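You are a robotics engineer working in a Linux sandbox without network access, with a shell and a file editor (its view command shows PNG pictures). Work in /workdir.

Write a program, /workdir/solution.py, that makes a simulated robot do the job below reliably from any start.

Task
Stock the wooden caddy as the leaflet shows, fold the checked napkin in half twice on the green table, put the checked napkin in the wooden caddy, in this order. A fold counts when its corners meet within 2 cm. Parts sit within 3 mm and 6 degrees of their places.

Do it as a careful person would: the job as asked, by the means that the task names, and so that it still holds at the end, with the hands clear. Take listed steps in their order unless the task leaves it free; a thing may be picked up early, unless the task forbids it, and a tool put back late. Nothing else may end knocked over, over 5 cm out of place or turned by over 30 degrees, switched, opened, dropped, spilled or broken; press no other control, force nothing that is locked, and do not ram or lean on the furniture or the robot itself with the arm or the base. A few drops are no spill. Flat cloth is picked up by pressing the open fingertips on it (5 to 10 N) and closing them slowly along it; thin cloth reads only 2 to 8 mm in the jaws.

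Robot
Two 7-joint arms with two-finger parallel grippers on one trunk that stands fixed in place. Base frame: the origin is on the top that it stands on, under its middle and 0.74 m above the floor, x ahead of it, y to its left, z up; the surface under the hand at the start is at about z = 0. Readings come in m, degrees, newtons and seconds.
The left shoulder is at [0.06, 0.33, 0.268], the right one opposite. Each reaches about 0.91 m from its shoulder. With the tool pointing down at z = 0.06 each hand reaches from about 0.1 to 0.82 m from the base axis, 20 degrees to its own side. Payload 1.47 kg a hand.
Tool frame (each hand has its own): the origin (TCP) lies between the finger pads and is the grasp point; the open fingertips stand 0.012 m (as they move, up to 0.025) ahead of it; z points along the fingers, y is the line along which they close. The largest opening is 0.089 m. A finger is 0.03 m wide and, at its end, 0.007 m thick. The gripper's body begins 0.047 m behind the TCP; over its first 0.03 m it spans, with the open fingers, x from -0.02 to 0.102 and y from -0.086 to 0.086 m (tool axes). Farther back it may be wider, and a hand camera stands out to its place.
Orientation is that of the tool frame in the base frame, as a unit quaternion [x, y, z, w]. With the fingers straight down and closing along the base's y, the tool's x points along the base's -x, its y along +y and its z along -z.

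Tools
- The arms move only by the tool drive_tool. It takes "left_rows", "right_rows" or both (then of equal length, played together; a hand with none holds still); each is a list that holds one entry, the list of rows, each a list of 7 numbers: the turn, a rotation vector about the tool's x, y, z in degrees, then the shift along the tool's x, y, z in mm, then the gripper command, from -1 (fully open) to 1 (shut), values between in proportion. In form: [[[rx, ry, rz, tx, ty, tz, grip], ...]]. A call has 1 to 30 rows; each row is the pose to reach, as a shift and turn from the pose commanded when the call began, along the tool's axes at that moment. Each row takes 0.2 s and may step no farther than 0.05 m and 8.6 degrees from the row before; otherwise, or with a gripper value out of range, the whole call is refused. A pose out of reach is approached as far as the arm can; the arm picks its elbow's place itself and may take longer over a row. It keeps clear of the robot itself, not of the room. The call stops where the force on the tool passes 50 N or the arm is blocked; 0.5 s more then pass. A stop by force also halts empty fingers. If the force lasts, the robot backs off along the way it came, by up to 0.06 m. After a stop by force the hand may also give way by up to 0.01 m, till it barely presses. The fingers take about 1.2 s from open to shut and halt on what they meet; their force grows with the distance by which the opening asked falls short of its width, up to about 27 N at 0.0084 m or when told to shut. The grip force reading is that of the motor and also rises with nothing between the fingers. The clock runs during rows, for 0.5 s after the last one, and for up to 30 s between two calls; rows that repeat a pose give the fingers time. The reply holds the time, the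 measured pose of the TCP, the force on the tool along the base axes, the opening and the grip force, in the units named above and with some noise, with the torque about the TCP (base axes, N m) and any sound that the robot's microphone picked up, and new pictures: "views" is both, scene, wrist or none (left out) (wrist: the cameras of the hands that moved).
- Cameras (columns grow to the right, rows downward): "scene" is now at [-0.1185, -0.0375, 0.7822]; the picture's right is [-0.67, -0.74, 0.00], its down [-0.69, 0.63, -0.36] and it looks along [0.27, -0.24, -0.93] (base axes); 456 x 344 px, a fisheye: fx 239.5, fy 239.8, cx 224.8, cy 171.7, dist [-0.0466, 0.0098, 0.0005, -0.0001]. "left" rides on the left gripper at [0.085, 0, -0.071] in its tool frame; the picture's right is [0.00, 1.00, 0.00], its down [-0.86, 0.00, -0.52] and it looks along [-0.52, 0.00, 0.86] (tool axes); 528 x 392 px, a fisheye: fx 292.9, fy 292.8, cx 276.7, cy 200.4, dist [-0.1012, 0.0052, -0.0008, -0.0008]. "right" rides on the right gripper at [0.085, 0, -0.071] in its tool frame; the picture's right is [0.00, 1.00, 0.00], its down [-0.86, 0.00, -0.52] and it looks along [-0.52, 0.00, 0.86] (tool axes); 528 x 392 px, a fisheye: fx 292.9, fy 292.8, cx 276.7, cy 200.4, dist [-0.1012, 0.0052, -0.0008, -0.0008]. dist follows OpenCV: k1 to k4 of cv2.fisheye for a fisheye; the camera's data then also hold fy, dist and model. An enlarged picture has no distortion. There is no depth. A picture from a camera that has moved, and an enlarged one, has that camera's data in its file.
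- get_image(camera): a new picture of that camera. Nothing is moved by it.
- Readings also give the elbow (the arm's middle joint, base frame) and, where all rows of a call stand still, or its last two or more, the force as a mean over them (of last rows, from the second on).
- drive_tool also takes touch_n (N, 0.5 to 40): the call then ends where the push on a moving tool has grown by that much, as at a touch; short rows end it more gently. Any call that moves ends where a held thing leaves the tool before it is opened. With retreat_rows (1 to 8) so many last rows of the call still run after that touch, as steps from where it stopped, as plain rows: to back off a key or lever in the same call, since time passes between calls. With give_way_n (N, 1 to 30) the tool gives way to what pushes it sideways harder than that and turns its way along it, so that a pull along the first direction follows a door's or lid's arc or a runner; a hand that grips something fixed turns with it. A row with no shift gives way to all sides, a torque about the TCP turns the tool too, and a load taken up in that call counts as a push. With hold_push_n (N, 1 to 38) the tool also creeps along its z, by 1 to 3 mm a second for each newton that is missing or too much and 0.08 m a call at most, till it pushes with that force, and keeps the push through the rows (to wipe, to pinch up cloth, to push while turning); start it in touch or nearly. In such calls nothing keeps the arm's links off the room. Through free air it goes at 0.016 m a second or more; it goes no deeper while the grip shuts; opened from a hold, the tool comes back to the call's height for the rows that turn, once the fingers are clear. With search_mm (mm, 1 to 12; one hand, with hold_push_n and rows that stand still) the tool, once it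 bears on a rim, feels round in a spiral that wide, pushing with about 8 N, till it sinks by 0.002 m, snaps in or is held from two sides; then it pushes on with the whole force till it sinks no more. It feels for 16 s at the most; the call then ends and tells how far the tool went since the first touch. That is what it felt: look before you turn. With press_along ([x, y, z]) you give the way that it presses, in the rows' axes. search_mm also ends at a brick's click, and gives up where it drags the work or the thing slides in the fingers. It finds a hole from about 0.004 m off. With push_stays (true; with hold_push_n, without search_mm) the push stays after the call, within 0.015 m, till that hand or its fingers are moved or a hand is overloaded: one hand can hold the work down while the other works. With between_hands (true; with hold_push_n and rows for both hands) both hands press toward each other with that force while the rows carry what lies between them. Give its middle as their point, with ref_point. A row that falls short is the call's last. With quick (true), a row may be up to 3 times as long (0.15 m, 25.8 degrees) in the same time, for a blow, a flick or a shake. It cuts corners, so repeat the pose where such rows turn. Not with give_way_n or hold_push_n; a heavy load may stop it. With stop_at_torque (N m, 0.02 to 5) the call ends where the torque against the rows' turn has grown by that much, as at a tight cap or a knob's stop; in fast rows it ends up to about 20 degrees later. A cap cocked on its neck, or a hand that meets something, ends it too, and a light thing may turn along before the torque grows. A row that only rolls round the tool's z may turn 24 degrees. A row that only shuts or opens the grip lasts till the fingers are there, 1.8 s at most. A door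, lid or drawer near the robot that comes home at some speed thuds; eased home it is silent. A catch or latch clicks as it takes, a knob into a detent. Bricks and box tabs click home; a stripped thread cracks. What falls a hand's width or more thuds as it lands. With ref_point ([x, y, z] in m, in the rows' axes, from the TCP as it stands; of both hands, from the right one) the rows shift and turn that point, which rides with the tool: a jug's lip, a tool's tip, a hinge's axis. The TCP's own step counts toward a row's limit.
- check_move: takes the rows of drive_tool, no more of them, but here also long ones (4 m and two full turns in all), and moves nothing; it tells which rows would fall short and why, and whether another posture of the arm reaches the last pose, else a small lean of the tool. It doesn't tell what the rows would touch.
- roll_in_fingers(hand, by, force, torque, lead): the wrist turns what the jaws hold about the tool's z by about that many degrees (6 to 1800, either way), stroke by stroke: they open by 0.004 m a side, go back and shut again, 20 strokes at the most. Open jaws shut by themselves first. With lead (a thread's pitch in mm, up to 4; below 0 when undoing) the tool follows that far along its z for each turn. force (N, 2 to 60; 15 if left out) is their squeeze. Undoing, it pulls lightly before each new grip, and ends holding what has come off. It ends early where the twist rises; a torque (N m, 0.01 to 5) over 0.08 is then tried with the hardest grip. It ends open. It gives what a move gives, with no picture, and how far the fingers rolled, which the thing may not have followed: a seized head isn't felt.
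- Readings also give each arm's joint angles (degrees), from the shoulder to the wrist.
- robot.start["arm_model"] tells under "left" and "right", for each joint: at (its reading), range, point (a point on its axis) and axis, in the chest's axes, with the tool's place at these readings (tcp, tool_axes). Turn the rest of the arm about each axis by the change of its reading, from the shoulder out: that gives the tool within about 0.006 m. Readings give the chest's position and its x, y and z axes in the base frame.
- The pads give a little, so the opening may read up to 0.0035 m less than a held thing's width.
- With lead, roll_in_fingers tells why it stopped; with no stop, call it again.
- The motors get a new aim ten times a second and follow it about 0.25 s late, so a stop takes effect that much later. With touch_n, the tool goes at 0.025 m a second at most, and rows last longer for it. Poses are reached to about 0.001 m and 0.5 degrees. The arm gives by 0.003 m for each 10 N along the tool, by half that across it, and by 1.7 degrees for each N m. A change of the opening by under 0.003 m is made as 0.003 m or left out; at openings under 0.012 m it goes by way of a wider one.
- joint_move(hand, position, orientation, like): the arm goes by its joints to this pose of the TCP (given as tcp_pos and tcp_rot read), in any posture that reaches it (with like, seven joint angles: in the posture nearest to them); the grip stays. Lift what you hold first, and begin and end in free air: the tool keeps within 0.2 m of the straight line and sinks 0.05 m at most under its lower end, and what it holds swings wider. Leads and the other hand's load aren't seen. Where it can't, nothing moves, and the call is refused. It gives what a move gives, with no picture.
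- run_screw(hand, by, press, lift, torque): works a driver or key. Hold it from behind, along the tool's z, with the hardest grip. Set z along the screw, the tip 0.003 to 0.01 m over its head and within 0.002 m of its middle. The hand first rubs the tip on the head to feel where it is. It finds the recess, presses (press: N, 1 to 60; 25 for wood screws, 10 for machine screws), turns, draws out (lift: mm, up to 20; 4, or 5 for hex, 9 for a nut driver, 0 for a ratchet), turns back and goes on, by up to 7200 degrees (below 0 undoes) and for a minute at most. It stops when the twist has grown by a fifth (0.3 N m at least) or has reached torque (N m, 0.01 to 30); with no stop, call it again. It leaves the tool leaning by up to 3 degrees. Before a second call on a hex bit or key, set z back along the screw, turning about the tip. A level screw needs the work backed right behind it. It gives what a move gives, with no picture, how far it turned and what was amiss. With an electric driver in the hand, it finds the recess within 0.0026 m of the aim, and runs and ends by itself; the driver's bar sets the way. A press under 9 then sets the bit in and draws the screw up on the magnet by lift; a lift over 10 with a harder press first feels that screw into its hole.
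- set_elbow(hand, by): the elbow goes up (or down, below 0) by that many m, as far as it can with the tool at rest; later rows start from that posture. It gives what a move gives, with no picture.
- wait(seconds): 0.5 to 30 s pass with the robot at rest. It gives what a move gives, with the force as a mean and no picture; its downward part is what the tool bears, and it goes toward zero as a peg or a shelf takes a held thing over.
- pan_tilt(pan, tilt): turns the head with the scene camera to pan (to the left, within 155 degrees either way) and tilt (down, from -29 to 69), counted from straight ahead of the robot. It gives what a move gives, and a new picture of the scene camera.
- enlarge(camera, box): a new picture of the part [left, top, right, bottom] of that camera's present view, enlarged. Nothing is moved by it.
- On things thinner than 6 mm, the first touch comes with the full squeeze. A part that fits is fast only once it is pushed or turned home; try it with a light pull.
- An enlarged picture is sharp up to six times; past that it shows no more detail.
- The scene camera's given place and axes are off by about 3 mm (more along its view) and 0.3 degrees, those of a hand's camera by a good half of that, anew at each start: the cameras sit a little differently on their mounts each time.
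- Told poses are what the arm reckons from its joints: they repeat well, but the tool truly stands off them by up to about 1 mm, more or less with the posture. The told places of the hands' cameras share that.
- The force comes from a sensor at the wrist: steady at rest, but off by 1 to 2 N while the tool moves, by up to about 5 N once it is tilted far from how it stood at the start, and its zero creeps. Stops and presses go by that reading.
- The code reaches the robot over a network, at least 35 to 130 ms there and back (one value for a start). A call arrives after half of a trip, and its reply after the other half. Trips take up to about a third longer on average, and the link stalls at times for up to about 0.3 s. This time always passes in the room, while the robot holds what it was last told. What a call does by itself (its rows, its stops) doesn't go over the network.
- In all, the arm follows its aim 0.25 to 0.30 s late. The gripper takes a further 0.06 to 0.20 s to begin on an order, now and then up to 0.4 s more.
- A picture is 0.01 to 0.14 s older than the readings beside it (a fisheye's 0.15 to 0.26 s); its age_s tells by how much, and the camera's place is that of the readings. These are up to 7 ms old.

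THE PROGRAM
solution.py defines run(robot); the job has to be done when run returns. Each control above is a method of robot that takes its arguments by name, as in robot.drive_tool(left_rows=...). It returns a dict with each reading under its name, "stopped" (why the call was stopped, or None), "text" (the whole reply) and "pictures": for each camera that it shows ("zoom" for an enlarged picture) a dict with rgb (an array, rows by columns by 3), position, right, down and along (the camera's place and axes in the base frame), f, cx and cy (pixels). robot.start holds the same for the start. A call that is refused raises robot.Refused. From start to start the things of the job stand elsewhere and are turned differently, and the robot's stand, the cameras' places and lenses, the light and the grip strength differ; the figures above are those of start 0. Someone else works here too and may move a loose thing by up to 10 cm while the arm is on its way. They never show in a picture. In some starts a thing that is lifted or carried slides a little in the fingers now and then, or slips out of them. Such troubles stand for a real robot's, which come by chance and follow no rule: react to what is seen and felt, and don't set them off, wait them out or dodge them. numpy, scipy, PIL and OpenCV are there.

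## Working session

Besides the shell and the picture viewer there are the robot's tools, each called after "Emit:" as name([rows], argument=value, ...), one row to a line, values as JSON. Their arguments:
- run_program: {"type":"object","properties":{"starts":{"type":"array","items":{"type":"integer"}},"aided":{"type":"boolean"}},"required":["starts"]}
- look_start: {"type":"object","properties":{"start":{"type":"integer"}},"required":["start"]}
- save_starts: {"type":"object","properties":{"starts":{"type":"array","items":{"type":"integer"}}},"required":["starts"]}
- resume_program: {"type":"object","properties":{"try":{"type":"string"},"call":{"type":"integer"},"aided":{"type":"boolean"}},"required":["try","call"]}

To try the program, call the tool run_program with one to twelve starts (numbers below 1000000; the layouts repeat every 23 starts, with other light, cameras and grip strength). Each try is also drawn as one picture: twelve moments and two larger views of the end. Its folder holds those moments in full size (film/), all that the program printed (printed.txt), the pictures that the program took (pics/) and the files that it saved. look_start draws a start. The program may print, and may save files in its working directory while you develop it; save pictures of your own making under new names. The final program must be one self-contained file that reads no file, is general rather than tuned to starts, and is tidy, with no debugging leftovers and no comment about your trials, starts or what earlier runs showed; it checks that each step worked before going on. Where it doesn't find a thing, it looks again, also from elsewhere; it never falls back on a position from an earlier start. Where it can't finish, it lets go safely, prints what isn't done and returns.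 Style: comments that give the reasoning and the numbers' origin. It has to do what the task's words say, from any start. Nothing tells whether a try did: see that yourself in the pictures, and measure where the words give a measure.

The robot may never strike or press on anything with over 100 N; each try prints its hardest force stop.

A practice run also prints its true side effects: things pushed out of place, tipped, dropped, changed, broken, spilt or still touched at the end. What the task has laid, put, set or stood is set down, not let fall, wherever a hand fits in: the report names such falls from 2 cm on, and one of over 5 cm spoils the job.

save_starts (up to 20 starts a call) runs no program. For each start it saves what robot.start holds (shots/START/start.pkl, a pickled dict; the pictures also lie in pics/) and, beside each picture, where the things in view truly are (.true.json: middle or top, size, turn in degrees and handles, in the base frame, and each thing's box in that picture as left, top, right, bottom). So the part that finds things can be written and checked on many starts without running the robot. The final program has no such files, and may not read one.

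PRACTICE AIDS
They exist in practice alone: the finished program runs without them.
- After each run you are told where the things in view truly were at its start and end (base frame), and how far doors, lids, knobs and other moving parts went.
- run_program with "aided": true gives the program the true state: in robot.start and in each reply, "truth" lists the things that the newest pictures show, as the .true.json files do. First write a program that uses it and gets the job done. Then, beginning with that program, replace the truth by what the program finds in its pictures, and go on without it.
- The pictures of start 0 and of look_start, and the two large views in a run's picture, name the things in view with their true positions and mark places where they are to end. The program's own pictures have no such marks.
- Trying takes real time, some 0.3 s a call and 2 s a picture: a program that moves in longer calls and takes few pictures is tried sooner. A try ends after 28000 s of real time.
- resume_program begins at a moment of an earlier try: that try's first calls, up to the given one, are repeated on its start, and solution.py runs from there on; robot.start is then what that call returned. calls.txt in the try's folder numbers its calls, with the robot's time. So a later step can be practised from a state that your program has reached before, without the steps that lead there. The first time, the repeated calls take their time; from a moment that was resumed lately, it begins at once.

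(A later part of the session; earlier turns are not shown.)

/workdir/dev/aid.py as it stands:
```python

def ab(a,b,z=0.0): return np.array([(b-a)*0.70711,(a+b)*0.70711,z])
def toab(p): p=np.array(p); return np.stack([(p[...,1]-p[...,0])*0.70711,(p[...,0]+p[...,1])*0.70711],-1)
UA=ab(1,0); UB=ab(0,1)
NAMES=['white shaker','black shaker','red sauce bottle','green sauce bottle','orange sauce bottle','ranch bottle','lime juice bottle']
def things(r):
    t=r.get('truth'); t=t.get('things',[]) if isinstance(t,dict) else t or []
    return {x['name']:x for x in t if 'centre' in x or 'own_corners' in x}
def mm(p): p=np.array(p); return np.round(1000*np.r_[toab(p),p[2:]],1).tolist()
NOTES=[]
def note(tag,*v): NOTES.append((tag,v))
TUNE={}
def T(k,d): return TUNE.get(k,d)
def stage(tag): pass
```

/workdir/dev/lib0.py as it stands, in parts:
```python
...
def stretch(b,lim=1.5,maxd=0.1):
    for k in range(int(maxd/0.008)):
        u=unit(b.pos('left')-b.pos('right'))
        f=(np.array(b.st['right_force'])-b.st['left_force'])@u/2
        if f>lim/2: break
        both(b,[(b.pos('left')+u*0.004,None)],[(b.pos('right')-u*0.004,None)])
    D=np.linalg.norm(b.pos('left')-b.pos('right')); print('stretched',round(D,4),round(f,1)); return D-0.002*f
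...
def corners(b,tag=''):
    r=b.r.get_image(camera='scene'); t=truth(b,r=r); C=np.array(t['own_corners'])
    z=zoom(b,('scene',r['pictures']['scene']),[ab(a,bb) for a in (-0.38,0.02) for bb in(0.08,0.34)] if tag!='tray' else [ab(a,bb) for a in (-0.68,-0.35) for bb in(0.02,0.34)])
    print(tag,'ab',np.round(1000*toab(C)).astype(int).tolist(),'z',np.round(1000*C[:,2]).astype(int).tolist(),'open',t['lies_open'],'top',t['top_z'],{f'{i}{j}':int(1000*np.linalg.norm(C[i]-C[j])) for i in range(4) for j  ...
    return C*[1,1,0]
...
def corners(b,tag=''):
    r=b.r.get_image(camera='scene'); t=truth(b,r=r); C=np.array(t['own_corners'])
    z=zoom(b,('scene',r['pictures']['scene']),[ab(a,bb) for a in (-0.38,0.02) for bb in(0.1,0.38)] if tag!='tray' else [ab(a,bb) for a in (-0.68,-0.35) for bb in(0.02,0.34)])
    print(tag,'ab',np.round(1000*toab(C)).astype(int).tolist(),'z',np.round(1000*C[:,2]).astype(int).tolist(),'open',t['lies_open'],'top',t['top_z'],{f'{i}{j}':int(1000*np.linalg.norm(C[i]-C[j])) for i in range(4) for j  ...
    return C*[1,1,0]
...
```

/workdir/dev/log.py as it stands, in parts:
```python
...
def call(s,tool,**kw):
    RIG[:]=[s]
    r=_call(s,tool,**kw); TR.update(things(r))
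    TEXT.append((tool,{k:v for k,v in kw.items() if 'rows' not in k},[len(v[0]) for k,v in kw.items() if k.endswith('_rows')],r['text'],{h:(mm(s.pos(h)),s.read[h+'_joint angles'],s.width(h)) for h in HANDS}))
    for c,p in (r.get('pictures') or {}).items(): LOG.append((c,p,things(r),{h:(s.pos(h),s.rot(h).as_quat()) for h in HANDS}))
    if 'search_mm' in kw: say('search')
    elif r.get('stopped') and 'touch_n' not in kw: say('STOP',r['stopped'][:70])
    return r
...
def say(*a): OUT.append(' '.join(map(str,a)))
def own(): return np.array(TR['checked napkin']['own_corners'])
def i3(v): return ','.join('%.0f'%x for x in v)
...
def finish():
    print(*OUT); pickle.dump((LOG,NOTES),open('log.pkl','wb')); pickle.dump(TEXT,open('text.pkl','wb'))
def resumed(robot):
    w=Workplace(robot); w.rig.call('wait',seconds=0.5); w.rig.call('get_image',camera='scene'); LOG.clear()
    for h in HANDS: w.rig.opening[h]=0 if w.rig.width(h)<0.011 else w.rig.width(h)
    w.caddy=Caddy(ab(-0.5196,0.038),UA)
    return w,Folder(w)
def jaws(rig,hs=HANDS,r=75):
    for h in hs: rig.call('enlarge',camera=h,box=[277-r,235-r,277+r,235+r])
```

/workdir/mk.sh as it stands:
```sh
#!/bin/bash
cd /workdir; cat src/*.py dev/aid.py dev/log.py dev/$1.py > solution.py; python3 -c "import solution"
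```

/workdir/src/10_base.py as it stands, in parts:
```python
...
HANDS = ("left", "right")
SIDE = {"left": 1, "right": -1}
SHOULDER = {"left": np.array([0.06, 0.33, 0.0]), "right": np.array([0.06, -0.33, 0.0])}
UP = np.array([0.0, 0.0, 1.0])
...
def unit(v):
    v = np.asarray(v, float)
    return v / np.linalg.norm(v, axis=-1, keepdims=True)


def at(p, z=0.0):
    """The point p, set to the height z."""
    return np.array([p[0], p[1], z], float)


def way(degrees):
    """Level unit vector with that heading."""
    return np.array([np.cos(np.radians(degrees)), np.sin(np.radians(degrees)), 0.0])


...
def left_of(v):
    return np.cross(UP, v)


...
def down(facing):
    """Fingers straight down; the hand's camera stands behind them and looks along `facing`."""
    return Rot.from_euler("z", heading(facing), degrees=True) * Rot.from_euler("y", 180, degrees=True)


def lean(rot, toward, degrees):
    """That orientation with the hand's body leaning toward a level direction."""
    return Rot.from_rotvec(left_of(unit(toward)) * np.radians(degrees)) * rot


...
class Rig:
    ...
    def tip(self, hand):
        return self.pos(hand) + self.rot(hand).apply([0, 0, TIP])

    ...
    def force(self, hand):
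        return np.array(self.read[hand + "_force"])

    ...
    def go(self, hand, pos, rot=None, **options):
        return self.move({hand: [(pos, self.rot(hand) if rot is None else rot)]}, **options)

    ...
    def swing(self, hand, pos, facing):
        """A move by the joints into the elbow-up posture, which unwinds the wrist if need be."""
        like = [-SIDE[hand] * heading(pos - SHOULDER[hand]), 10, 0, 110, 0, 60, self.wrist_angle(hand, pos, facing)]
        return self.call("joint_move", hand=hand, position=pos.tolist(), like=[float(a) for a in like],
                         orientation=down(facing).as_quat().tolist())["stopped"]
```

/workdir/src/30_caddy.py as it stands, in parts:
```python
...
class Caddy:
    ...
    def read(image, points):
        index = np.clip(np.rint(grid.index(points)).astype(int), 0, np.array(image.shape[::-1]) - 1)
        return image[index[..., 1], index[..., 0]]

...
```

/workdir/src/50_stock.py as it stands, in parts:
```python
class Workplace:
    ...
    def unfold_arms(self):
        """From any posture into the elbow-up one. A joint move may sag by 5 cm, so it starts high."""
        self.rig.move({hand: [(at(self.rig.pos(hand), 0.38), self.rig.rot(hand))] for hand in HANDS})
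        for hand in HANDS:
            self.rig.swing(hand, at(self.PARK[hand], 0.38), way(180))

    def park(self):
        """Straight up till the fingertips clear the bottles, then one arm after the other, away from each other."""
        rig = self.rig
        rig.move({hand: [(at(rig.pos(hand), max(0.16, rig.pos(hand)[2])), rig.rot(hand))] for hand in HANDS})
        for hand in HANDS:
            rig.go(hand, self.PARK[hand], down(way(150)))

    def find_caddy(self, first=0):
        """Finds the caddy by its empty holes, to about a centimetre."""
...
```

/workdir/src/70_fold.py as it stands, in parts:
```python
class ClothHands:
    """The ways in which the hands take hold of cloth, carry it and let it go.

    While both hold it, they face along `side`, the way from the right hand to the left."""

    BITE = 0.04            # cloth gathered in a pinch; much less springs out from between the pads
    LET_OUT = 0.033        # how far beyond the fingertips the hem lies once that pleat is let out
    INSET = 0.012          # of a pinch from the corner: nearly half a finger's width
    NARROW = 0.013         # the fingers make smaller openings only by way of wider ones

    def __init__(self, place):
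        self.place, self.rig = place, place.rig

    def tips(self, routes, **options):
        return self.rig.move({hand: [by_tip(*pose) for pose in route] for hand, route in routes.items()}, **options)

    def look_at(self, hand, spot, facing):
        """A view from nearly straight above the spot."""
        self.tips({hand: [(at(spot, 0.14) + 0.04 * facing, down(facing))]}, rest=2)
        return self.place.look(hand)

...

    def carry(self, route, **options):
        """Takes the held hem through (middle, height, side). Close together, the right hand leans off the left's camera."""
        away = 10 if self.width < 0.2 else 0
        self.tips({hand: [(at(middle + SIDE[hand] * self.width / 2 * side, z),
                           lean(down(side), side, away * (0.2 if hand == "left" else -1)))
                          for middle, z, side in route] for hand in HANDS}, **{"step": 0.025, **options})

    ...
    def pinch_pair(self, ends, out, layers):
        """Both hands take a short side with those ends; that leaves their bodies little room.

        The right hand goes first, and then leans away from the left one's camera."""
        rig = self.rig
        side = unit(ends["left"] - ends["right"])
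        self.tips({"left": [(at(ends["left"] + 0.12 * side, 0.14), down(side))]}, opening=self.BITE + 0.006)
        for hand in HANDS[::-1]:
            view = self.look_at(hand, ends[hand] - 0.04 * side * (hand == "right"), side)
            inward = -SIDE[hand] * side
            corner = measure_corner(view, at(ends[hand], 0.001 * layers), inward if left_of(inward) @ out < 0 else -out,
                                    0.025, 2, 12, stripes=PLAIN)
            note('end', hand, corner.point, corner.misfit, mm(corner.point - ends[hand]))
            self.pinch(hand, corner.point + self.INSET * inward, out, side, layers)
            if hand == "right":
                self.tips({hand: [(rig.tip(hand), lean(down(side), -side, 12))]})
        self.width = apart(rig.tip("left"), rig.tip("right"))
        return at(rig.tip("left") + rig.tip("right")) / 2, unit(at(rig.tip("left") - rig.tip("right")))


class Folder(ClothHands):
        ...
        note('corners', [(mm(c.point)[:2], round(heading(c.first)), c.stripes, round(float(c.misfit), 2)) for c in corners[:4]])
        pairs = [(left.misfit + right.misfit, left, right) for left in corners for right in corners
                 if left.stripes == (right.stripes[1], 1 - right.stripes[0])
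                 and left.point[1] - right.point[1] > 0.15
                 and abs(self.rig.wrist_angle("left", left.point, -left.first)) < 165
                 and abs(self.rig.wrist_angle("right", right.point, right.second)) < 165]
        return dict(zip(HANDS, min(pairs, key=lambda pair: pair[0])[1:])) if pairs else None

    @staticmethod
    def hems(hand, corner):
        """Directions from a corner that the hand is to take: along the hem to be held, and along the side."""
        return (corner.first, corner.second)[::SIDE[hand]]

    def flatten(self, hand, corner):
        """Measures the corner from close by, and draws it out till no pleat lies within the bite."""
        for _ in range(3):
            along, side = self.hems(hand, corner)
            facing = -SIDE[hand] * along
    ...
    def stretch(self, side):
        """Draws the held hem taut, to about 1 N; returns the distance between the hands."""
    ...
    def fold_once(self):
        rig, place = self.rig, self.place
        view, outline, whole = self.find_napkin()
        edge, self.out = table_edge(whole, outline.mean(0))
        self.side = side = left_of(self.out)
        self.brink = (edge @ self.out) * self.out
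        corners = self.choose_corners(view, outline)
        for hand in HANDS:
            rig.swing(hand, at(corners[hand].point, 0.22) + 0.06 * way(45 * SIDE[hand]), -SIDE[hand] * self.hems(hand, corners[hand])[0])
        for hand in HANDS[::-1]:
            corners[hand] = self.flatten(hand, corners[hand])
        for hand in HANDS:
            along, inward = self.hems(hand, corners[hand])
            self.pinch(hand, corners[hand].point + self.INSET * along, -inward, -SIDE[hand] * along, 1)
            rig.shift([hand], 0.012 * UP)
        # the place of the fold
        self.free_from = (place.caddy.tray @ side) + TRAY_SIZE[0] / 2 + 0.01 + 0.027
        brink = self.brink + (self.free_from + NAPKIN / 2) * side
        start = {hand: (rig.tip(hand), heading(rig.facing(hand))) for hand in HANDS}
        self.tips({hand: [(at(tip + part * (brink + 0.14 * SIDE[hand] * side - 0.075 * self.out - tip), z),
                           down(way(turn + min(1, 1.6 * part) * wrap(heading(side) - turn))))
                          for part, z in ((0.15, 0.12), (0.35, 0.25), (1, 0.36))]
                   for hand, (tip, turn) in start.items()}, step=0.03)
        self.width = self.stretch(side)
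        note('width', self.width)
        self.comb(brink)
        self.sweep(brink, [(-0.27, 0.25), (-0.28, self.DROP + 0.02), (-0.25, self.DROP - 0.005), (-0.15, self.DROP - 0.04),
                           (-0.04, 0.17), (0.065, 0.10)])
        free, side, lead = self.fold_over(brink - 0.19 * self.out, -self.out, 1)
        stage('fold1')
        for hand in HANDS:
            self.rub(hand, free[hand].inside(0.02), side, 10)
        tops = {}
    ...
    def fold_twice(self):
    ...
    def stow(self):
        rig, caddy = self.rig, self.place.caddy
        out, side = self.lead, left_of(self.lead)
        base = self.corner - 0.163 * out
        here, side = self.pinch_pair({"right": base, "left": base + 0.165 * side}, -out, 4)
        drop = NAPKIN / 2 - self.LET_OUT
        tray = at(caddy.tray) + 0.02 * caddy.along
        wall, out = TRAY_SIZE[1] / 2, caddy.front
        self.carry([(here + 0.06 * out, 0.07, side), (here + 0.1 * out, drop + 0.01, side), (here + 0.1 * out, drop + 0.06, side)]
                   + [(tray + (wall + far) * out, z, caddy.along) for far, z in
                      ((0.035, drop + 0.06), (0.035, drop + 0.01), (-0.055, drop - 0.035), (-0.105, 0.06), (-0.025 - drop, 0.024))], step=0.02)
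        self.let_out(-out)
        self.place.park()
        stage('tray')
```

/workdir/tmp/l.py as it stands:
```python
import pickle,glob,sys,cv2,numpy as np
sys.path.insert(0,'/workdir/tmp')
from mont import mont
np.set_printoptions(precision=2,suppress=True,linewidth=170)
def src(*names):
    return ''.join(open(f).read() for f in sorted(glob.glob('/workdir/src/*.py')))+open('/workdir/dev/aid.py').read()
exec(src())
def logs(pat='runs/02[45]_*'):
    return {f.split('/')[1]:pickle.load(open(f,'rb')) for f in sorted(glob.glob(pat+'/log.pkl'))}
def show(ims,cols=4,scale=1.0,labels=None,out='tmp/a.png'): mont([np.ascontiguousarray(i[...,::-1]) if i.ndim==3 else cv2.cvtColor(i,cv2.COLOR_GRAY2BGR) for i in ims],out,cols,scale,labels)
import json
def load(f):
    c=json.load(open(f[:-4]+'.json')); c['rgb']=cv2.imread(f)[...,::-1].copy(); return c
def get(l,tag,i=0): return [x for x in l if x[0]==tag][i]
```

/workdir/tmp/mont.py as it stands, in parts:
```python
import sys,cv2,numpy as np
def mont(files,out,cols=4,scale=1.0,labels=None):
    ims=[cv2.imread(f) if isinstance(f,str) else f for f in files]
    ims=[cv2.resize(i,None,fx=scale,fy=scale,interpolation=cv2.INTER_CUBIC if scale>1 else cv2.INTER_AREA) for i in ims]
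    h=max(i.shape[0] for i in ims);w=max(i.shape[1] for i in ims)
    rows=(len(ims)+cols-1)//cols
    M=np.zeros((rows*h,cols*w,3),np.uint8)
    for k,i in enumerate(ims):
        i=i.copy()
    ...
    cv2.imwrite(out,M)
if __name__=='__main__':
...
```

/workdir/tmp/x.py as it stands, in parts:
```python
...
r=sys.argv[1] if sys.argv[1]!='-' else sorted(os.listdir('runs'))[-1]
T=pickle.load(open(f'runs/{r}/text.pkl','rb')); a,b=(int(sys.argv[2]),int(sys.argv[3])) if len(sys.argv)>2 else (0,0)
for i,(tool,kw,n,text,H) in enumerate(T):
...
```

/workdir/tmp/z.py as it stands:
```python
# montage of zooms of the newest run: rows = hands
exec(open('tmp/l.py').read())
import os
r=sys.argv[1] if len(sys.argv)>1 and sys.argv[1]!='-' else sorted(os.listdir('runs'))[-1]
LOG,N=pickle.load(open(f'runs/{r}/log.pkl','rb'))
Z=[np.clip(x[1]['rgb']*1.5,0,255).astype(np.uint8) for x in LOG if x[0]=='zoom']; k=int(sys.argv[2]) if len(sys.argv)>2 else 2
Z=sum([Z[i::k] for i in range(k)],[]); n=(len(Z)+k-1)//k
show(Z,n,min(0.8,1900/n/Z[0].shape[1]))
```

View /workdir/tmp/a.png

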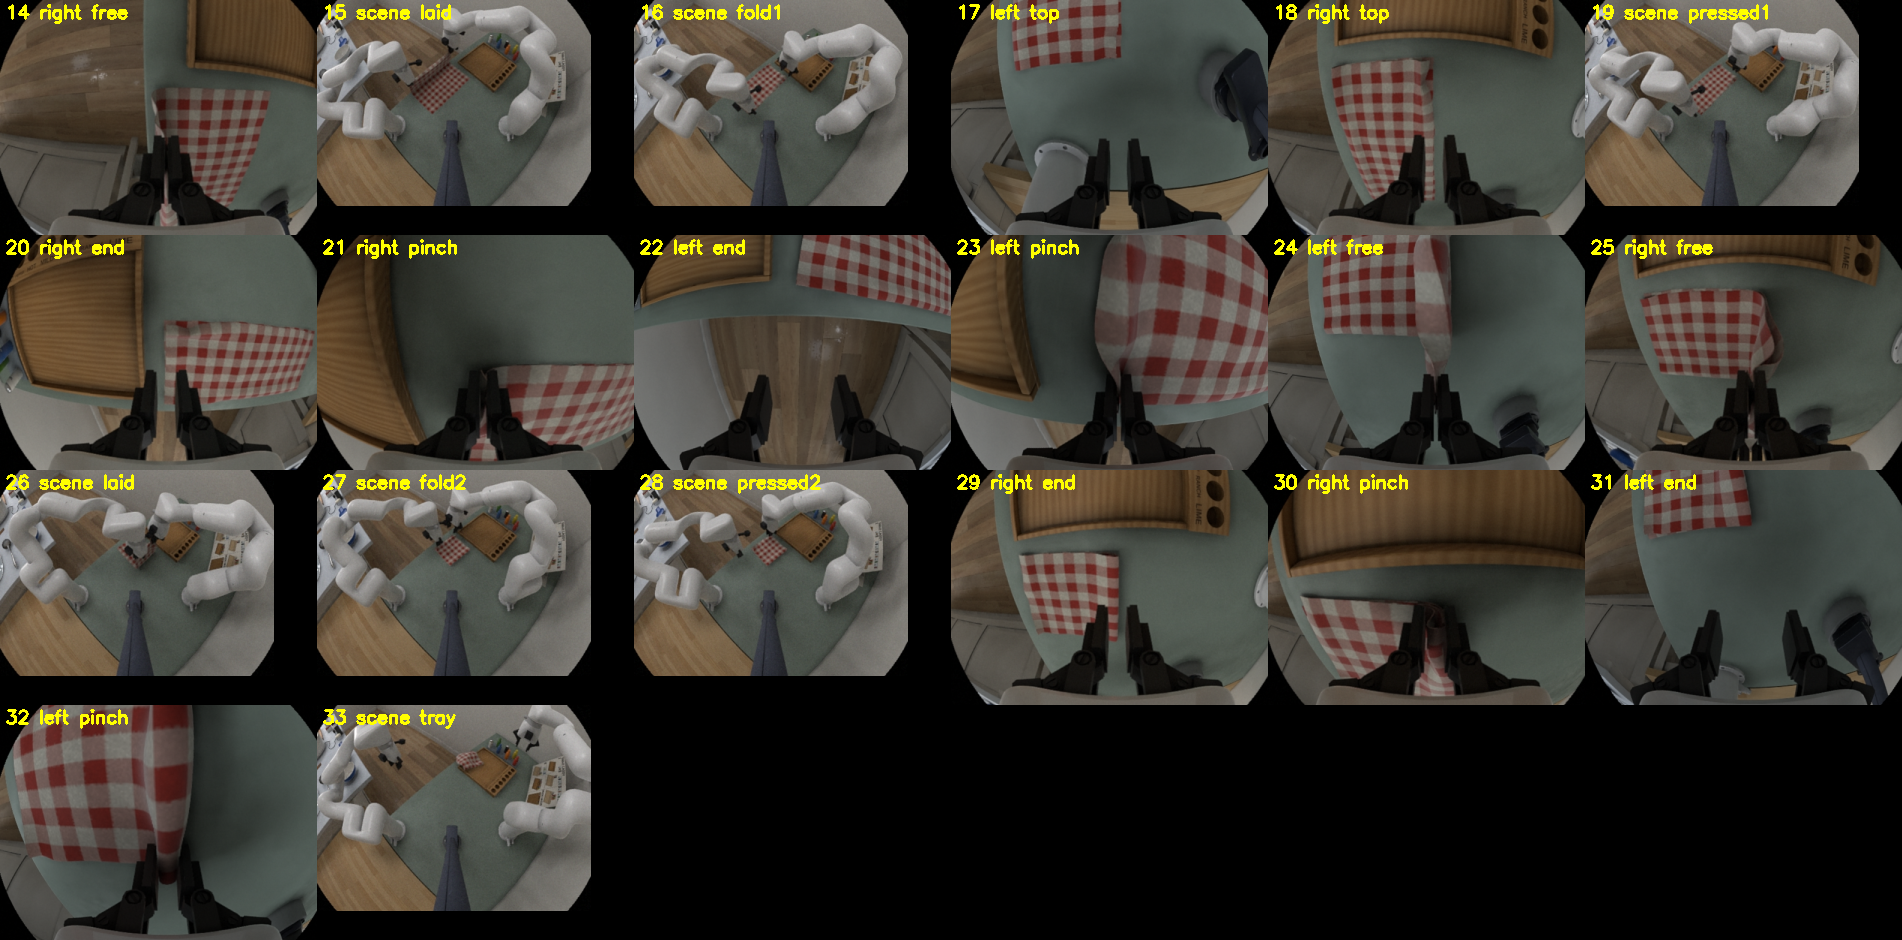

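```bash
cd /workdir && python3 - <<'E'
import pickle
T=pickle.load(open('runs/036_start44/text.pkl','rb'))
for i in [18,19,20,21,22,28,33,34,44,45,50,56,57,58,61,62,66,72,77,84,92,94,95,100,110,118,124,125]:
    t=T[i-1]; print(i,t[0][:6],' '.join(f"{h[0]}{[round(x) for x in p]} {[round(x) for x in j]}" for h,(p,j,w) in t[4].items()))
E
sed -n 75,78p runs/036_start44/calls.txt | cut -c1-100
cat > dev/e7.py <<'E'
def gaps(tag):
    jaws(RIG[0],['right'],70); RIG[0].call('get_image',camera='scene'); C=own(); say(f'{tag} 2-1:{i3(mm(C[2]-C[1]))} 3-0:{i3(mm(C[3]-C[0]))}|')
def run(robot):
    w,f=resumed(robot); rig=w.rig; C=own()*[1,1,0]
    f.out,f.side=UB,UA; f.brink=0.375*UB; f.free_from=-0.348; f.corner=(C[1]+C[2])/2; f.lead=left_of(unit(C[0]-C[1]))
    for name in ('pinch','comb','let_out','rub'):
        def wrapf(g,name=name):
            def h(*a,**k):
                if name in('let_out','rub'): gaps('pre')
                r=g(*a,**k); gaps(name); return r
            return h
        setattr(f,name,wrapf(getattr(f,name)))
    f.fold_twice(); finish()
E
./mk.sh e7
```

```text
18 get_im l[-42, 466, 240] [11, -34, -4, 146, -3, 69, -21] r[-552, 43, 340] [-30, -24, 20, 121, 8, 82, 17]
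19 enlarg l[-42, 466, 240] [11, -34, -4, 146, -3, 69, -21] r[-552, 43, 340] [-30, -24, 20, 121, 8, 82, 17]
20 joint_ l[-8, 283, 220] [43, -60, 0, 162, 0, 78, -95] r[-552, 43, 340] [-30, -24, 20, 121, 8, 82, 17]
21 joint_ l[-9, 283, 220] [43, -60, 0, 161, 0, 78, -95] r[-233, 37, 235] [51, -51, 5, 155, 2, 76, 106]
22 drive_ l[-9, 283, 220] [43, -60, 0, 162, 0, 78, -95] r[-107, 24, 165] [60, -40, 23, 159, 17, 59, 123]
28 drive_ l[-9, 283, 220] [43, -60, 0, 161, 0, 78, -95] r[-103, -12, 165] [64, -46, 24, 163, 20, 63, 124]
33 drive_ l[-25, 211, 27] [54, -20, 12, 178, 11, 22, -83] r[-103, -12, 165] [64, -46, 24, 163, 20, 63, 124]
34 drive_ l[-6, 212, 27] [50, -26, 23, 181, 24, 25, -89] r[-103, -12, 165] [64, -46, 24, 163, 20, 63, 124]
44 drive_ l[-22, 215, 44] [113, -55, -72, 173, -67, 58, -33] r[-131, -8, 30] [59, -22, 35, 176, 28, 25, 130]
45 drive_ l[-22, 215, 44] [113, -55, -72, 173, -67, 58, -33] r[-130, -8, 24] [58, -20, 36, 176, 28, 22, 130]
50 drive_ l[-42, 295, 386] [89, -53, -24, 127, -19, 104, 24] r[-322, 296, 384] [36, 3, 4, 87, 0, 89, 85]
56 drive_ l[-24, 90, 125] [111, -31, -27, 161, -18, 49, 55] r[-340, 90, 125] [33, -28, -1, 161, -1, 46, 78]
57 drive_ l[-22, 436, 123] [78, -78, -65, 159, -63, 88, 14] r[-338, 436, 124] [37, 37, 3, 82, -2, 62, 86]
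58 drive_ l[-23, 349, 150] [85, -77, -52, 164, -51, 88, 27] r[-340, 350, 150] [35, 19, 4, 106, -1, 55, 84]
61 get_im l[-23, 349, 150] [85, -77, -52, 164, -51, 88, 27] r[-340, 350, 150] [35, 19, 4, 106, -1, 55, 84]
62 drive_ l[-20, 207, 35] [114, -46, -71, 173, -65, 49, 62] r[-335, 217, 35] [33, 11, 3, 141, -1, 28, 81]
66 drive_ l[-33, 193, 33] [122, -42, -74, 170, -64, 46, 65] r[-336, 192, 95] [32, -3, 4, 145, 0, 38, 79]
72 drive_ l[28, 172, 166] [115, -72, -35, 169, -33, 81, 66] r[-324, 204, 72] [33, 2, 5, 143, 0, 34, 81]
77 drive_ l[-334, 467, 165] [147, -73, -83, 96, -72, 95, -68] r[-304, 182, 165] [34, -13, 7, 142, 2, 52, 82]
84 get_im l[-334, 466, 165] [147, -73, -83, 96, -73, 95, -68] r[-310, 195, 32] [25, 8, 14, 146, -4, 26, 176]
92 get_im l[-311, 320, 30] [153, -79, -95, 114, -82, 81, -46] r[-310, 189, 32] [23, 4, 16, 157, 3, 7, 170]
94 drive_ l[-180, 372, 374] [116, -47, -52, 109, -37, 100, 21] r[-314, 373, 377] [19, 23, 25, 64, 2, 95, 88]
95 drive_ l[-182, 91, 126] [159, -29, -85, 136, -38, 52, 56] r[-318, 92, 128] [13, -27, 17, 159, 23, 53, 58]
100 drive_ l[-196, 312, 36] [136, -42, -100, 142, -62, 47, 36] r[-333, 307, 39] [13, 25, 23, 121, 1, 37, 81]
110 drive_ l[-50, 188, 166] [108, -53, -40, 160, -34, 69, 48] r[-331, 175, 165] [18, -15, 18, 143, 6, 52, 79]
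118 drive_ l[-126, 182, 164] [117, -37, -53, 148, -33, 61, 42] r[-331, 207, 32] [10, 12, 23, 142, 14, 31, 67]
124 get_im l[-184, 212, 32] [158, -26, -108, 144, -46, 37, 41] r[-331, 206, 32] [10, 12, 23, 142, 14, 31, 67]
125 drive_ l[-428, 337, 159] [175, -53, -112, 83, -50, 75, 20] r[-575, 335, 158] [3, 35, 13, 80, 2, 71, 58]
75 121.9 s get_image
76 122.0 s get_image
77 125.2 s drive_tool
78 128.8 s drive_tool
```

Emit:
resume_program(try="runs/036_start44", call=76, aided=true)

```text
start 44: the program ran to its end; ended at 174 s after 47 calls; force stops 0; side effects: none; picture: runs/037_start44/film.png
truly, at the start (base frame, m): white shaker middle [0.717, -0.297, 0.048], turned 135.0 degrees; black shaker middle [0.674, -0.419, 0.048], turned 135.0 degrees; red sauce bottle middle [0.552, -0.462, 0.055], turned 135.0 degrees; green sauce bottle middle [0.729, -0.364, 0.055], turned 135.0 degrees; orange sauce bottle middle [0.607, -0.407, 0.055], turned 135.0 degrees; ranch bottle middle [0.662, -0.352, 0.055], turned 135.0 degrees; lime juice bottle middle [0.619, -0.474, 0.055], turned 135.0 degrees; checked napkin middle [0.194, 0.027, 0.014], its own corners [[0.247, 0.031, 0.001], [0.231, -0.056, 0.004], [0.12, -0.092, 0.001], [0.168, 0.155, 0.001]], 35% lying open; green table top [0.214, -0.26, 0.0], turned 135.0 degrees; wooden caddy top [0.508, -0.227, 0.006], turned 135.0 degrees; table caddy leaflet middle [0.334, -0.637, 0.133], turned 153.0 degrees; wooden caddy middle [0.486, -0.249, 0.015], turned 135.0 degrees; bottle board middle [0.654, -0.4, 0.004], turned 135.0 degrees
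truly, at the end (base frame, m): black shaker middle [0.674, -0.419, 0.048], turned 135.0 degrees; red sauce bottle middle [0.552, -0.462, 0.055], turned 135.0 degrees; orange sauce bottle middle [0.607, -0.407, 0.055], turned 135.0 degrees; ranch bottle middle [0.662, -0.352, 0.055], turned 135.0 degrees; lime juice bottle middle [0.619, -0.474, 0.055], turned 135.0 degrees; checked napkin middle [0.363, 0.001, 0.003], its own corners [[0.474, 0.0, 0.002], [0.473, 0.002, 0.002], [0.476, -0.006, 0.003], [0.474, -0.009, 0.001]], 25% lying open; green table top [0.214, -0.26, 0.0], turned 135.0 degrees; wooden caddy top [0.508, -0.227, 0.006], turned 135.0 degrees; wooden caddy middle [0.486, -0.249, 0.015], turned 135.0 degrees
er(0.19 -1,-5) rw4.6 pinch 2-1:-1,-6,2 3-0:2,5,1| el(0.19 -6,-18) lw3.2 pinch 2-1:-1,-6,1 3-0:2,5,2| comb 2-1:-6,1,2 3-0:-6,-5,-6| f(0:159,8 0.59 -6,-4) f(0:-1,3 0.42 -13,-9) pre 2-1:-6,1,1 3-0:-6,-5,-7| let_out 2-1:-7,-3,3 3-0:-6,-6,-1| 
 fold2@38 2-1 -7,-3,3 3-1 -8,-4,-2 0-1 -2,2,-1 MAX 9 | pre 2-1:-7,-3,3 3-0:-6,-6,-1| rub 2-1:-8,-4,1 3-0:-6,-6,-1| 
 pressed2@47 2-1 -8,-4,1 3-1 -8,-7,-1 0-1 -2,-1,0 MAX 11 |
```

```bash
cd /workdir && python3 tmp/z.py - 1
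```

```text
(no output)
```

View /workdir/tmp/a.png

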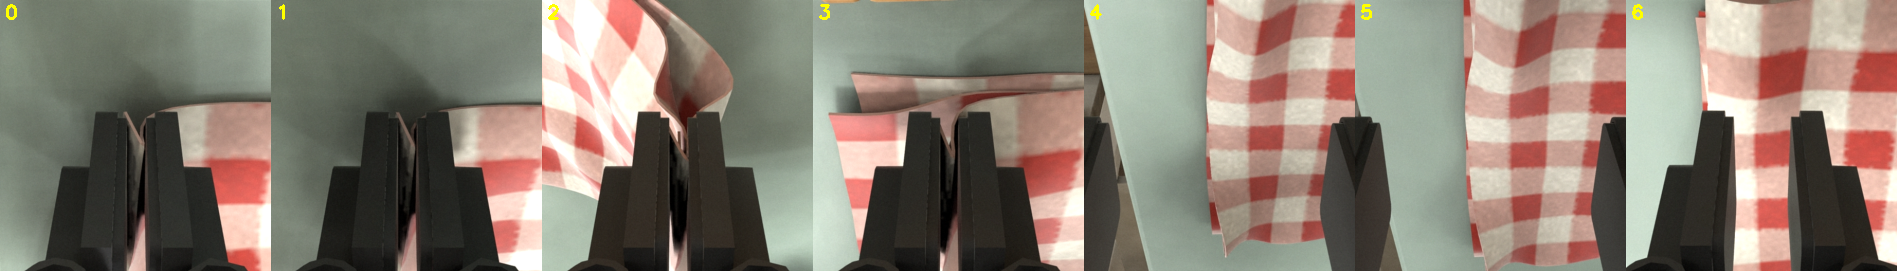

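```bash
cd /workdir && cat > tmp/el.py <<'E'
exec(open('tmp/l.py').read())
import re,os
r=sys.argv[1] if sys.argv[1]!='-' else sorted(os.listdir('runs'))[-1]
T=pickle.load(open(f'runs/{r}/text.pkl','rb'))
def g(t,k):
    m=re.search(k+r': (\[.*?\])',t); return np.array(eval(m.group(1))) if m else None
rows=[(i+1,t[0],g(t[3],'right_elbow'),g(t[3],'left_elbow'),g(t[3],'left_force'),g(t[3],'right_force'),t[4]) for i,t in enumerate(T) if g(t[3],'right_elbow') is not None]
print('right elbow nearest wall'); 
for x in sorted(rows,key=lambda x:toab(x[2])[1])[:int(sys.argv[2]) if len(sys.argv)>2 else 6]: print(x[0],x[1],mm(x[2]),x[6]['right'][0])
print('left elbow extremes',np.min([x[3] for x in rows],0),np.max([x[3] for x in rows],0))
print('close hands')
for x in rows:
    d=np.linalg.norm(np.subtract(x[6]['left'][0],x[6]['right'][0]))
    if d<150 and x[1]=='drive_tool': print(x[0],round(d),x[4].round(0),x[5].round(0),end='; ')
E
python3 tmp/el.py 036_start44 12; python3 - <<'E'
import pickle
T=pickle.load(open('/workdir/runs/036_start44/text.pkl','rb')); print(T[20][3][-700:])
E
```

```text
right elbow nearest wall
21 joint_move [-289.9, -384.4, 492.9] [-233.2, 37.1, 235.2]
28 drive_tool [-314.5, -367.0, 504.9] [-102.9, -12.0, 165.1]
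30 drive_tool [-314.5, -367.0, 504.9] [-103.0, -12.0, 165.0]
32 drive_tool [-314.5, -367.0, 504.9] [-103.0, -12.0, 165.0]
33 drive_tool [-314.5, -367.0, 504.9] [-103.0, -12.0, 165.0]
34 drive_tool [-314.5, -367.0, 504.9] [-103.0, -12.0, 165.0]
35 drive_tool [-314.5, -367.0, 504.9] [-103.0, -12.0, 165.0]
36 drive_tool [-314.5, -367.0, 504.9] [-102.9, -12.0, 165.0]
38 drive_tool [-314.5, -367.0, 504.9] [-102.9, -12.0, 165.0]
39 drive_tool [-314.5, -367.0, 504.9] [-103.0, -12.0, 165.0]
40 drive_tool [-314.5, -367.0, 504.9] [-103.0, -12.0, 165.0]
41 drive_tool [-314.5, -367.0, 504.9] [-103.0, -12.0, 165.0]
left elbow extremes [-0.15  0.26  0.31] [0.35 0.62 0.56]
close hands
88 132 [ 0. -0. -0.] [ 0. -0. -0.]; 89 133 [ 1. -0.  7.] [-0. -0. -0.]; 90 131 [-1.  1.  7.] [-0.  0. -0.]; 91 131 [ 2.  0. -2.] [-1. -0.  2.]; 93 134 [ 1.  3. -6.] [-0. -3.  6.]; 94 135 [ 0.  2. -6.] [ 1. -2.  6.]; 95 137 [  1.   4. -12.] [-0. -4. 12.]; 96 136 [ -4.   8. -14.] [ 4. -8. 14.]; 100 137 [ -4.   9. -18.] [ 4. -9. 19.]; 101 138 [ -5.   9. -16.] [  5. -10.  16.]; 102 138 [ -5.  10. -16.] [  5. -10.  15.]; 120 148 [0. 0. 0.] [ 0. -0. -0.]; 121 148 [-3.  2.  8.] [ 0. -1. -0.]; 122 146 [-3. -1.  7.] [ 0. -0.  0.]; 123 147 [-0.  0.  0.] [ 0. -0.  0.]; 125 147 [ 0.  0. -0.] [ 0. -1. -0.]; 126 148 [-0. -0. -0.] [-0. -1. -0.]; 127 148 [ 0.  0. -0.] [ 0. -0.  0.]; 128 149 [0. 0. 0.] [ 0. -0.  0.]; 129 148 [ 0.  1. -0.] [ 0. -0. -0.]; 4, -94.9]
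left_elbow: [-0.105, 0.4851, 0.4609]
right_tcp_pos: [0.1911, -0.1387, 0.2352]
right_tcp_rot: [0.896, -0.443, 0.011, 0.005]
right_force: [0.5, 0.5, 0.3]
right_wrist_torque: [-0.09, 0.06, -0.01]
right_gripper_width: 0.0889
right_grasp_force: 0.0
right_joint angles: [50.6, -50.9, 4.9, 155.4, 2.5, 75.7, 105.7]
right_elbow: [-0.0668, -0.4768, 0.4929]
the right upper arm leant on something, up to 35 N
chest position: [0.0001, 0.0001, 0.2679]
chest axes: [[1.0, -0.0001, 0.0], [0.0001, 1.0, 0.0], [0.0, 0.0, 1.0]]
head pan, tilt: [-0.1, 68.8]
hardest press of base, trunk or arm so far: 31 N
stops so far: 1
stopped (right hand): the arm was blocked; the commanded pose is now the measured one
```

View /workdir/runs/036_start44/film.png

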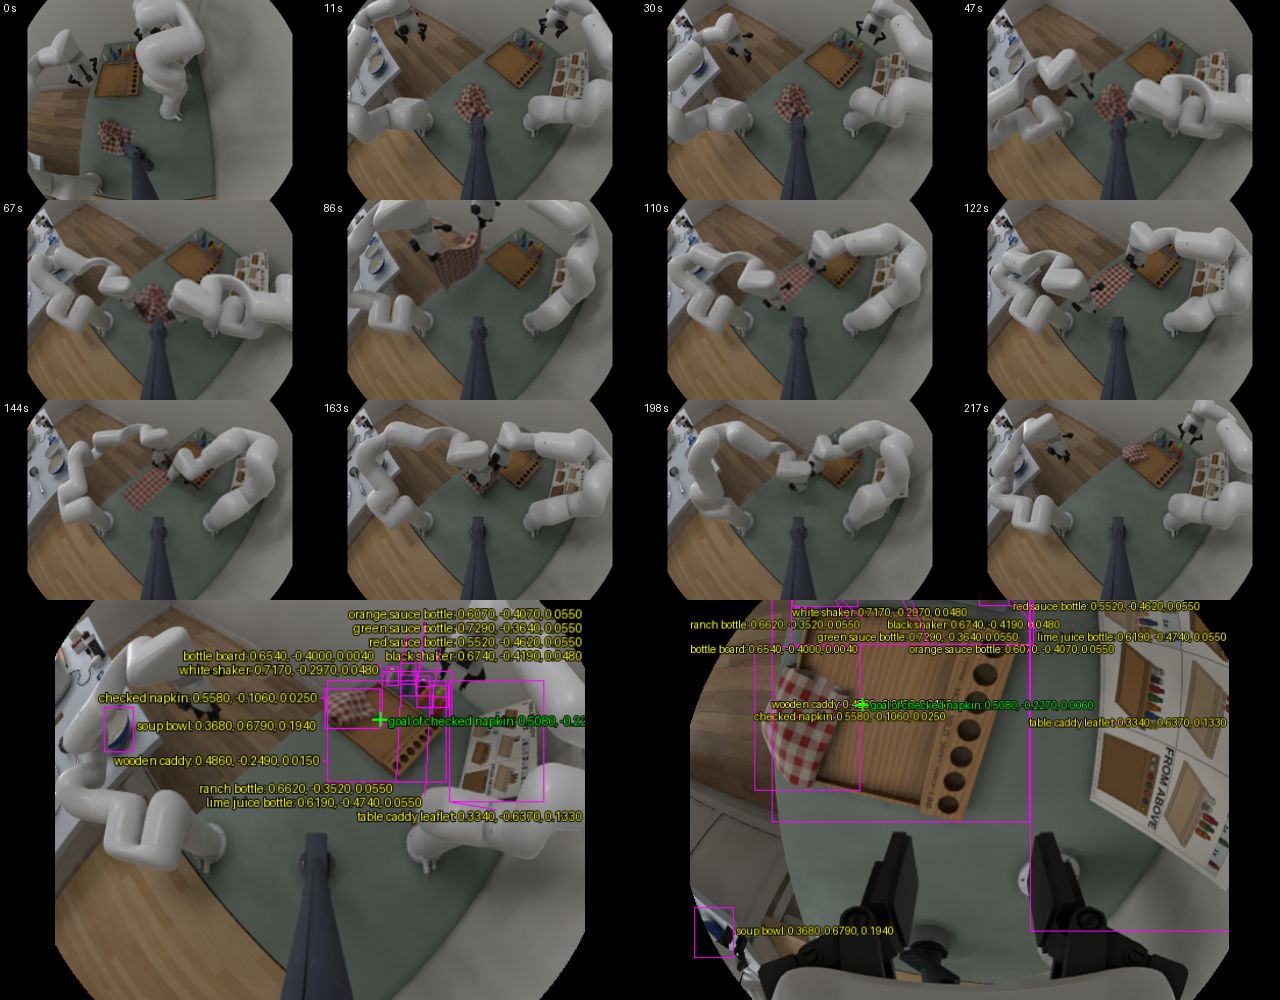

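```bash
cd /workdir && python3 - <<'E'
s=open('src/10_base.py').read()
s=s.replace('''    @staticmethod
    def wrist_angle''','''    def raise_elbows(self):
        """Work close to a shoulder swings that elbow aside, and from there the arm soon runs into a joint's end."""
        for hand in HANDS:
            if abs(self.read[hand + "_joint angles"][2]) > 30:
                self.call("set_elbow", hand=hand, by=0.3)

    @staticmethod
    def wrist_angle''')
open('src/10_base.py','w').write(s)
s=open('src/50_stock.py').read()
s=s.replace('''            rig.go(hand, self.PARK[hand], down(way(150)))
''','''            rig.go(hand, self.PARK[hand], down(way(150)))
        rig.raise_elbows()
''')
open('src/50_stock.py','w').write(s)
s=open('src/70_fold.py').read()
s=s.replace("(at(spot, 0.14) + 0.04 * facing, down(facing))","(at(spot, 0.09) + 0.04 * facing, down(facing))")
s=s.replace('''        away = 10 if self.width < 0.2 else 0
        self.tips({hand: [(at(middle + SIDE[hand] * self.width / 2 * side, z),
                           lean(down(side), side, away * (0.2 if hand == "left" else -1)))
                          for middle, z, side in route] for hand in HANDS}, **{"step": 0.025, **options})''','''        away = {hand: self.AWAY[hand] * (self.width < 0.2) for hand in HANDS}
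        self.tips({hand: [(at(middle + SIDE[hand] * self.width / 2 * side, z + 0.015 * np.radians(away[hand])),
                           lean(lean(down(side), SIDE[hand] * side, away[hand]), -left_of(side), tilt))
                          for middle, z, side in route] for hand in HANDS}, **{"step": 0.025, **options})''')
s=s.replace("def carry(self, route, **options):","def carry(self, route, tilt=0, **options):")
s=s.replace('''    NARROW = 0.013 ''','''    AWAY = {"left": 6, "right": 18}
    NARROW = 0.013 ''')
s=s.replace("lean(down(side), -side, 12))]})","lean(down(side), -side, 22))]})")
s=s.replace("self.tips({hand: [(rig.tip(hand), lean(down(side), -side, 22))]})","self.tips({hand: [(rig.tip(hand) + 0.003 * UP, lean(down(side), -side, 22))]})")
s=s.replace('''self.tips({"left": [(at(ends["left"] + 0.12 * side, 0.14), down(side))]}, opening=self.BITE + 0.006)
''','''self.tips({"left": [(at(ends["left"] + 0.12 * side, 0.14), down(side))]}, opening=self.BITE + 0.006)
        rig.raise_elbows()
''')
s=s.replace('''            rig.swing(hand, at(corners[hand].point, 0.22) + 0.06 * way(45 * SIDE[hand]), -SIDE[hand] * self.hems(hand, corners[hand])[0])
        for hand in HANDS[::-1]:
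''','''            pass
        for hand in HANDS[::-1]:
            self.tips({hand: [(at(corners[hand].point + 0.1 * unit(at(corners[hand].point - SHOULDER[hand] + [0.1, 0, 0])), 0.17), down(way(135 - 45 * (hand == "left"))))]})
''')
s=s.replace('''        for hand in HANDS:
            pass
''','')
s=s.replace('''        self.width = self.stretch(side)
''','''        rig.raise_elbows()
        self.width = self.stretch(side)
''')
s=s.replace('''(-0.055, drop - 0.035), (-0.105, 0.06), (-0.025 - drop, 0.024))], step=0.02)''','''(-0.055, drop - 0.035), (-0.105, 0.06), (-0.025 - drop, 0.024))], 10, step=0.02)''')
s=s.replace('''        here, side = self.pinch_pair({"right": base, "left": base + 0.165 * side}, -out, 4)
''','''        here, side = self.pinch_pair({"right": base, "left": base + 0.165 * side}, -out, 4)
        rig.raise_elbows()
''')
open('src/70_fold.py','w').write(s)
s=open('dev/log.py').read()
s=s.replace('''    if 'search_mm' in kw''','''    if 'leant' in r['text']: say(f'LEANT@{len(TEXT)}')
    if 'short by' in r['text']: say(f'short@{len(TEXT)}')
    if tool=='drive_tool' and min(np.linalg.norm(s.force(h)) for h in HANDS)>4.5: say(f'TOUCH@{len(TEXT)}')
    if toab(r.get('right_elbow',[0,0,0]))[1]<-0.355: say(f'wall@{len(TEXT)}')
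    if 'search_mm' in kw''')
open('dev/log.py','w').write(s)
E
./mk.sh e4
```

```text
(no output)
```

Emit:
run_program(starts=[47,48], aided=true)

```text
start 47: the program ran to its end; ended at 234 s after 141 calls; force stops 1, the hardest at 62 N; side effects: none; picture: runs/038_start47/film.png
truly, at the start (base frame, m): white shaker middle [0.717, -0.297, 0.048], turned 135.0 degrees; black shaker middle [0.674, -0.419, 0.048], turned 135.0 degrees; red sauce bottle middle [0.552, -0.462, 0.055], turned 135.0 degrees; green sauce bottle middle [0.729, -0.364, 0.055], turned 135.0 degrees; orange sauce bottle middle [0.607, -0.407, 0.055], turned 135.0 degrees; ranch bottle middle [0.662, -0.352, 0.055], turned 135.0 degrees; lime juice bottle middle [0.619, -0.474, 0.055], turned 135.0 degrees; checked napkin middle [0.194, 0.027, 0.014], its own corners [[0.247, 0.031, 0.001], [0.231, -0.055, 0.004], [0.12, -0.092, 0.001], [0.168, 0.155, 0.001]], 35% lying open; green table top [0.214, -0.26, 0.0], turned 135.0 degrees; wooden caddy top [0.508, -0.227, 0.006], turned 135.0 degrees; table caddy leaflet middle [0.346, -0.633, 0.133], turned 123.0 degrees; wooden caddy middle [0.486, -0.249, 0.015], turned 135.0 degrees; bottle board middle [0.654, -0.399, 0.004], turned 135.0 degrees
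truly, at the end (base frame, m): white shaker middle [0.717, -0.297, 0.048], turned 135.0 degrees; black shaker middle [0.674, -0.419, 0.048], turned 135.0 degrees; red sauce bottle middle [0.552, -0.462, 0.055], turned 135.0 degrees; green sauce bottle middle [0.729, -0.364, 0.055], turned 135.0 degrees; orange sauce bottle middle [0.607, -0.407, 0.055], turned 135.0 degrees; ranch bottle middle [0.662, -0.352, 0.055], turned 135.0 degrees; lime juice bottle middle [0.619, -0.474, 0.055], turned 135.0 degrees; checked napkin middle [0.583, -0.074, 0.026], its own corners [[0.574, -0.052, -0.073], [0.589, -0.063, 0.026], [0.642, -0.158, 0.001], [0.634, -0.173, 0.015]], 15% lying open; green table top [0.214, -0.26, 0.0], turned 135.0 degrees; wooden caddy top [0.508, -0.227, 0.006], turned 135.0 degrees; wooden caddy middle [0.486, -0.249, 0.015], turned 135.0 degrees; table caddy leaflet middle [0.346, -0.633, 0.133], turned 123.0 degrees; soup bowl middle [0.368, 0.679, 0.194], turned -135.0 degrees; bottle board middle [0.654, -0.399, 0.004], turned 135.0 degrees
LEANT@21 wall@21 STOP stopped in row 6 (right hand): the arm was blocked (upper arm on somet cr(0.32 0.71) LEANT@27 wall@27 cr(0.20 0.46) LEANT@29 wall@33 cr(0.20 0.44) wall@35 wall@36 cl(0.23 0.52) wall@38 wall@39 short@40 wall@40 wall@41 wall@42 cl(0.23 0.28) wall@44 wall@45 wall@46 wall@47 lw1.6 wall@49 rw2.4 D317 f(0:2,-1 0.40 -2,-4) f(1:0,2 0.28 8,2) 
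 fold1@71 3-0 1,8,2 2-1 4,6,5 | t(3:2,-2 0.46) t(1:-0,0 0.47) 
 pressed1@82 3-0 -5,-1,2 2-1 5,6,1 | er(0.14 0,-1) rw8.8 el(0.26 -1,-9) lw2.8 short@101 f(0:67,-49 1.08 28,3) f(3:-0,-1 0.19 2,10) 
 fold2@109 3-0 -112,-35,73 2-1 -79,66,-10 | 
 pressed2@114 3-0 -113,-34,73 2-1 -79,68,-15 | er(0.17 22,-2) rw2.0 el(0.56 -18,32) TOUCH@127 TOUCH@128 TOUCH@129 TOUCH@130 lw2.4/0.7 STOP stopped in row 26 (right hand): the force on the tool passed its limit 
 tray@141 3-0 -128,-43,88 2-1 -105,-30,-25 |

start 48: the program ran to its end; ended at 208 s after 127 calls; force stops 0; side effects: pressed on wallx+ with the arm or base; picture: runs/038_start48/film.png
truly, at the start (base frame, m): white shaker middle [0.717, -0.297, 0.048], turned 135.0 degrees; black shaker middle [0.674, -0.419, 0.048], turned 135.0 degrees; red sauce bottle middle [0.552, -0.462, 0.055], turned 135.0 degrees; green sauce bottle middle [0.729, -0.364, 0.055], turned 135.0 degrees; orange sauce bottle middle [0.607, -0.407, 0.055], turned 135.0 degrees; ranch bottle middle [0.662, -0.352, 0.055], turned 135.0 degrees; lime juice bottle middle [0.619, -0.474, 0.055], turned 135.0 degrees; checked napkin middle [0.194, 0.027, 0.014], its own corners [[0.247, 0.031, 0.001], [0.231, -0.055, 0.004], [0.12, -0.092, 0.001], [0.168, 0.155, 0.001]], 35% lying open; green table top [0.214, -0.26, 0.0], turned 135.0 degrees; wooden caddy top [0.508, -0.227, 0.006], turned 135.0 degrees; table caddy leaflet middle [0.264, -0.628, 0.133], turned 122.0 degrees; wooden caddy middle [0.486, -0.249, 0.015], turned 135.0 degrees; bottle board middle [0.654, -0.399, 0.004], turned 135.0 degrees
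truly, at the end (base frame, m): white shaker middle [0.717, -0.297, 0.048], turned 135.0 degrees; black shaker middle [0.674, -0.419, 0.048], turned 135.0 degrees; red sauce bottle middle [0.552, -0.462, 0.055], turned 135.0 degrees; green sauce bottle middle [0.729, -0.364, 0.055], turned 135.0 degrees; orange sauce bottle middle [0.607, -0.407, 0.055], turned 135.0 degrees; ranch bottle middle [0.662, -0.352, 0.055], turned 135.0 degrees; lime juice bottle middle [0.619, -0.474, 0.055], turned 135.0 degrees; checked napkin middle [0.532, -0.234, 0.015], its own corners [[0.571, -0.065, 0.012], [0.461, -0.203, 0.026], [0.522, -0.195, 0.01], [0.612, -0.204, 0.008]], 30% lying open; green table top [0.214, -0.26, 0.0], turned 135.0 degrees; wooden caddy top [0.508, -0.227, 0.006], turned 135.0 degrees; wooden caddy middle [0.486, -0.249, 0.015], turned 135.0 degrees; soup bowl middle [0.368, 0.679, 0.194], turned -135.0 degrees; table caddy leaflet middle [0.264, -0.628, 0.133], turned 122.0 degrees; bottle board middle [0.654, -0.399, 0.004], turned 135.0 degrees
LEANT@21 wall@21 STOP stopped in row 6 (right hand): the arm was blocked (upper arm on somet cr(0.31 0.68) STOP stopped in row 6 (right hand): the arm was blocked (arm near the robot LEANT@27 wall@27 STOP stopped in row 3 (right hand): the arm was blocked (upper arm on somet cr(0.22 0.34) wall@29 wall@30 cl(0.20 0.39) wall@32 wall@33 wall@34 wall@35 lw2.4 wall@37 rw2.0 D315 f(0:3,-3 0.41 -20,-7) f(1:0,2 0.25 -12,28) 
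 fold1@59 3-0 4,8,5 2-1 16,32,1 | t(3:-2,-3 0.43) t(1:8,12 0.37) 
 pressed1@70 3-0 6,3,0 2-1 18,38,1 | er(0.13 -2,-5) rw2.0/0.6 el(0.32 6,-29) lw0.0/0.0 f(1:41,83 0.70 4,27) f(3:64,-5 1.68 17,-18) 
 fold2@96 3-0 -84,-74,57 2-1 -42,20,-6 | 
 pressed2@101 3-0 -83,-74,57 2-1 -40,15,-6 | er(0.57 -8,6) rw8.4 el(2.43 41,-10) TOUCH@115 TOUCH@116 lw0.0 short@120 
 tray@127 3-0 -127,-69,-4 2-1 -38,49,-16 |
```

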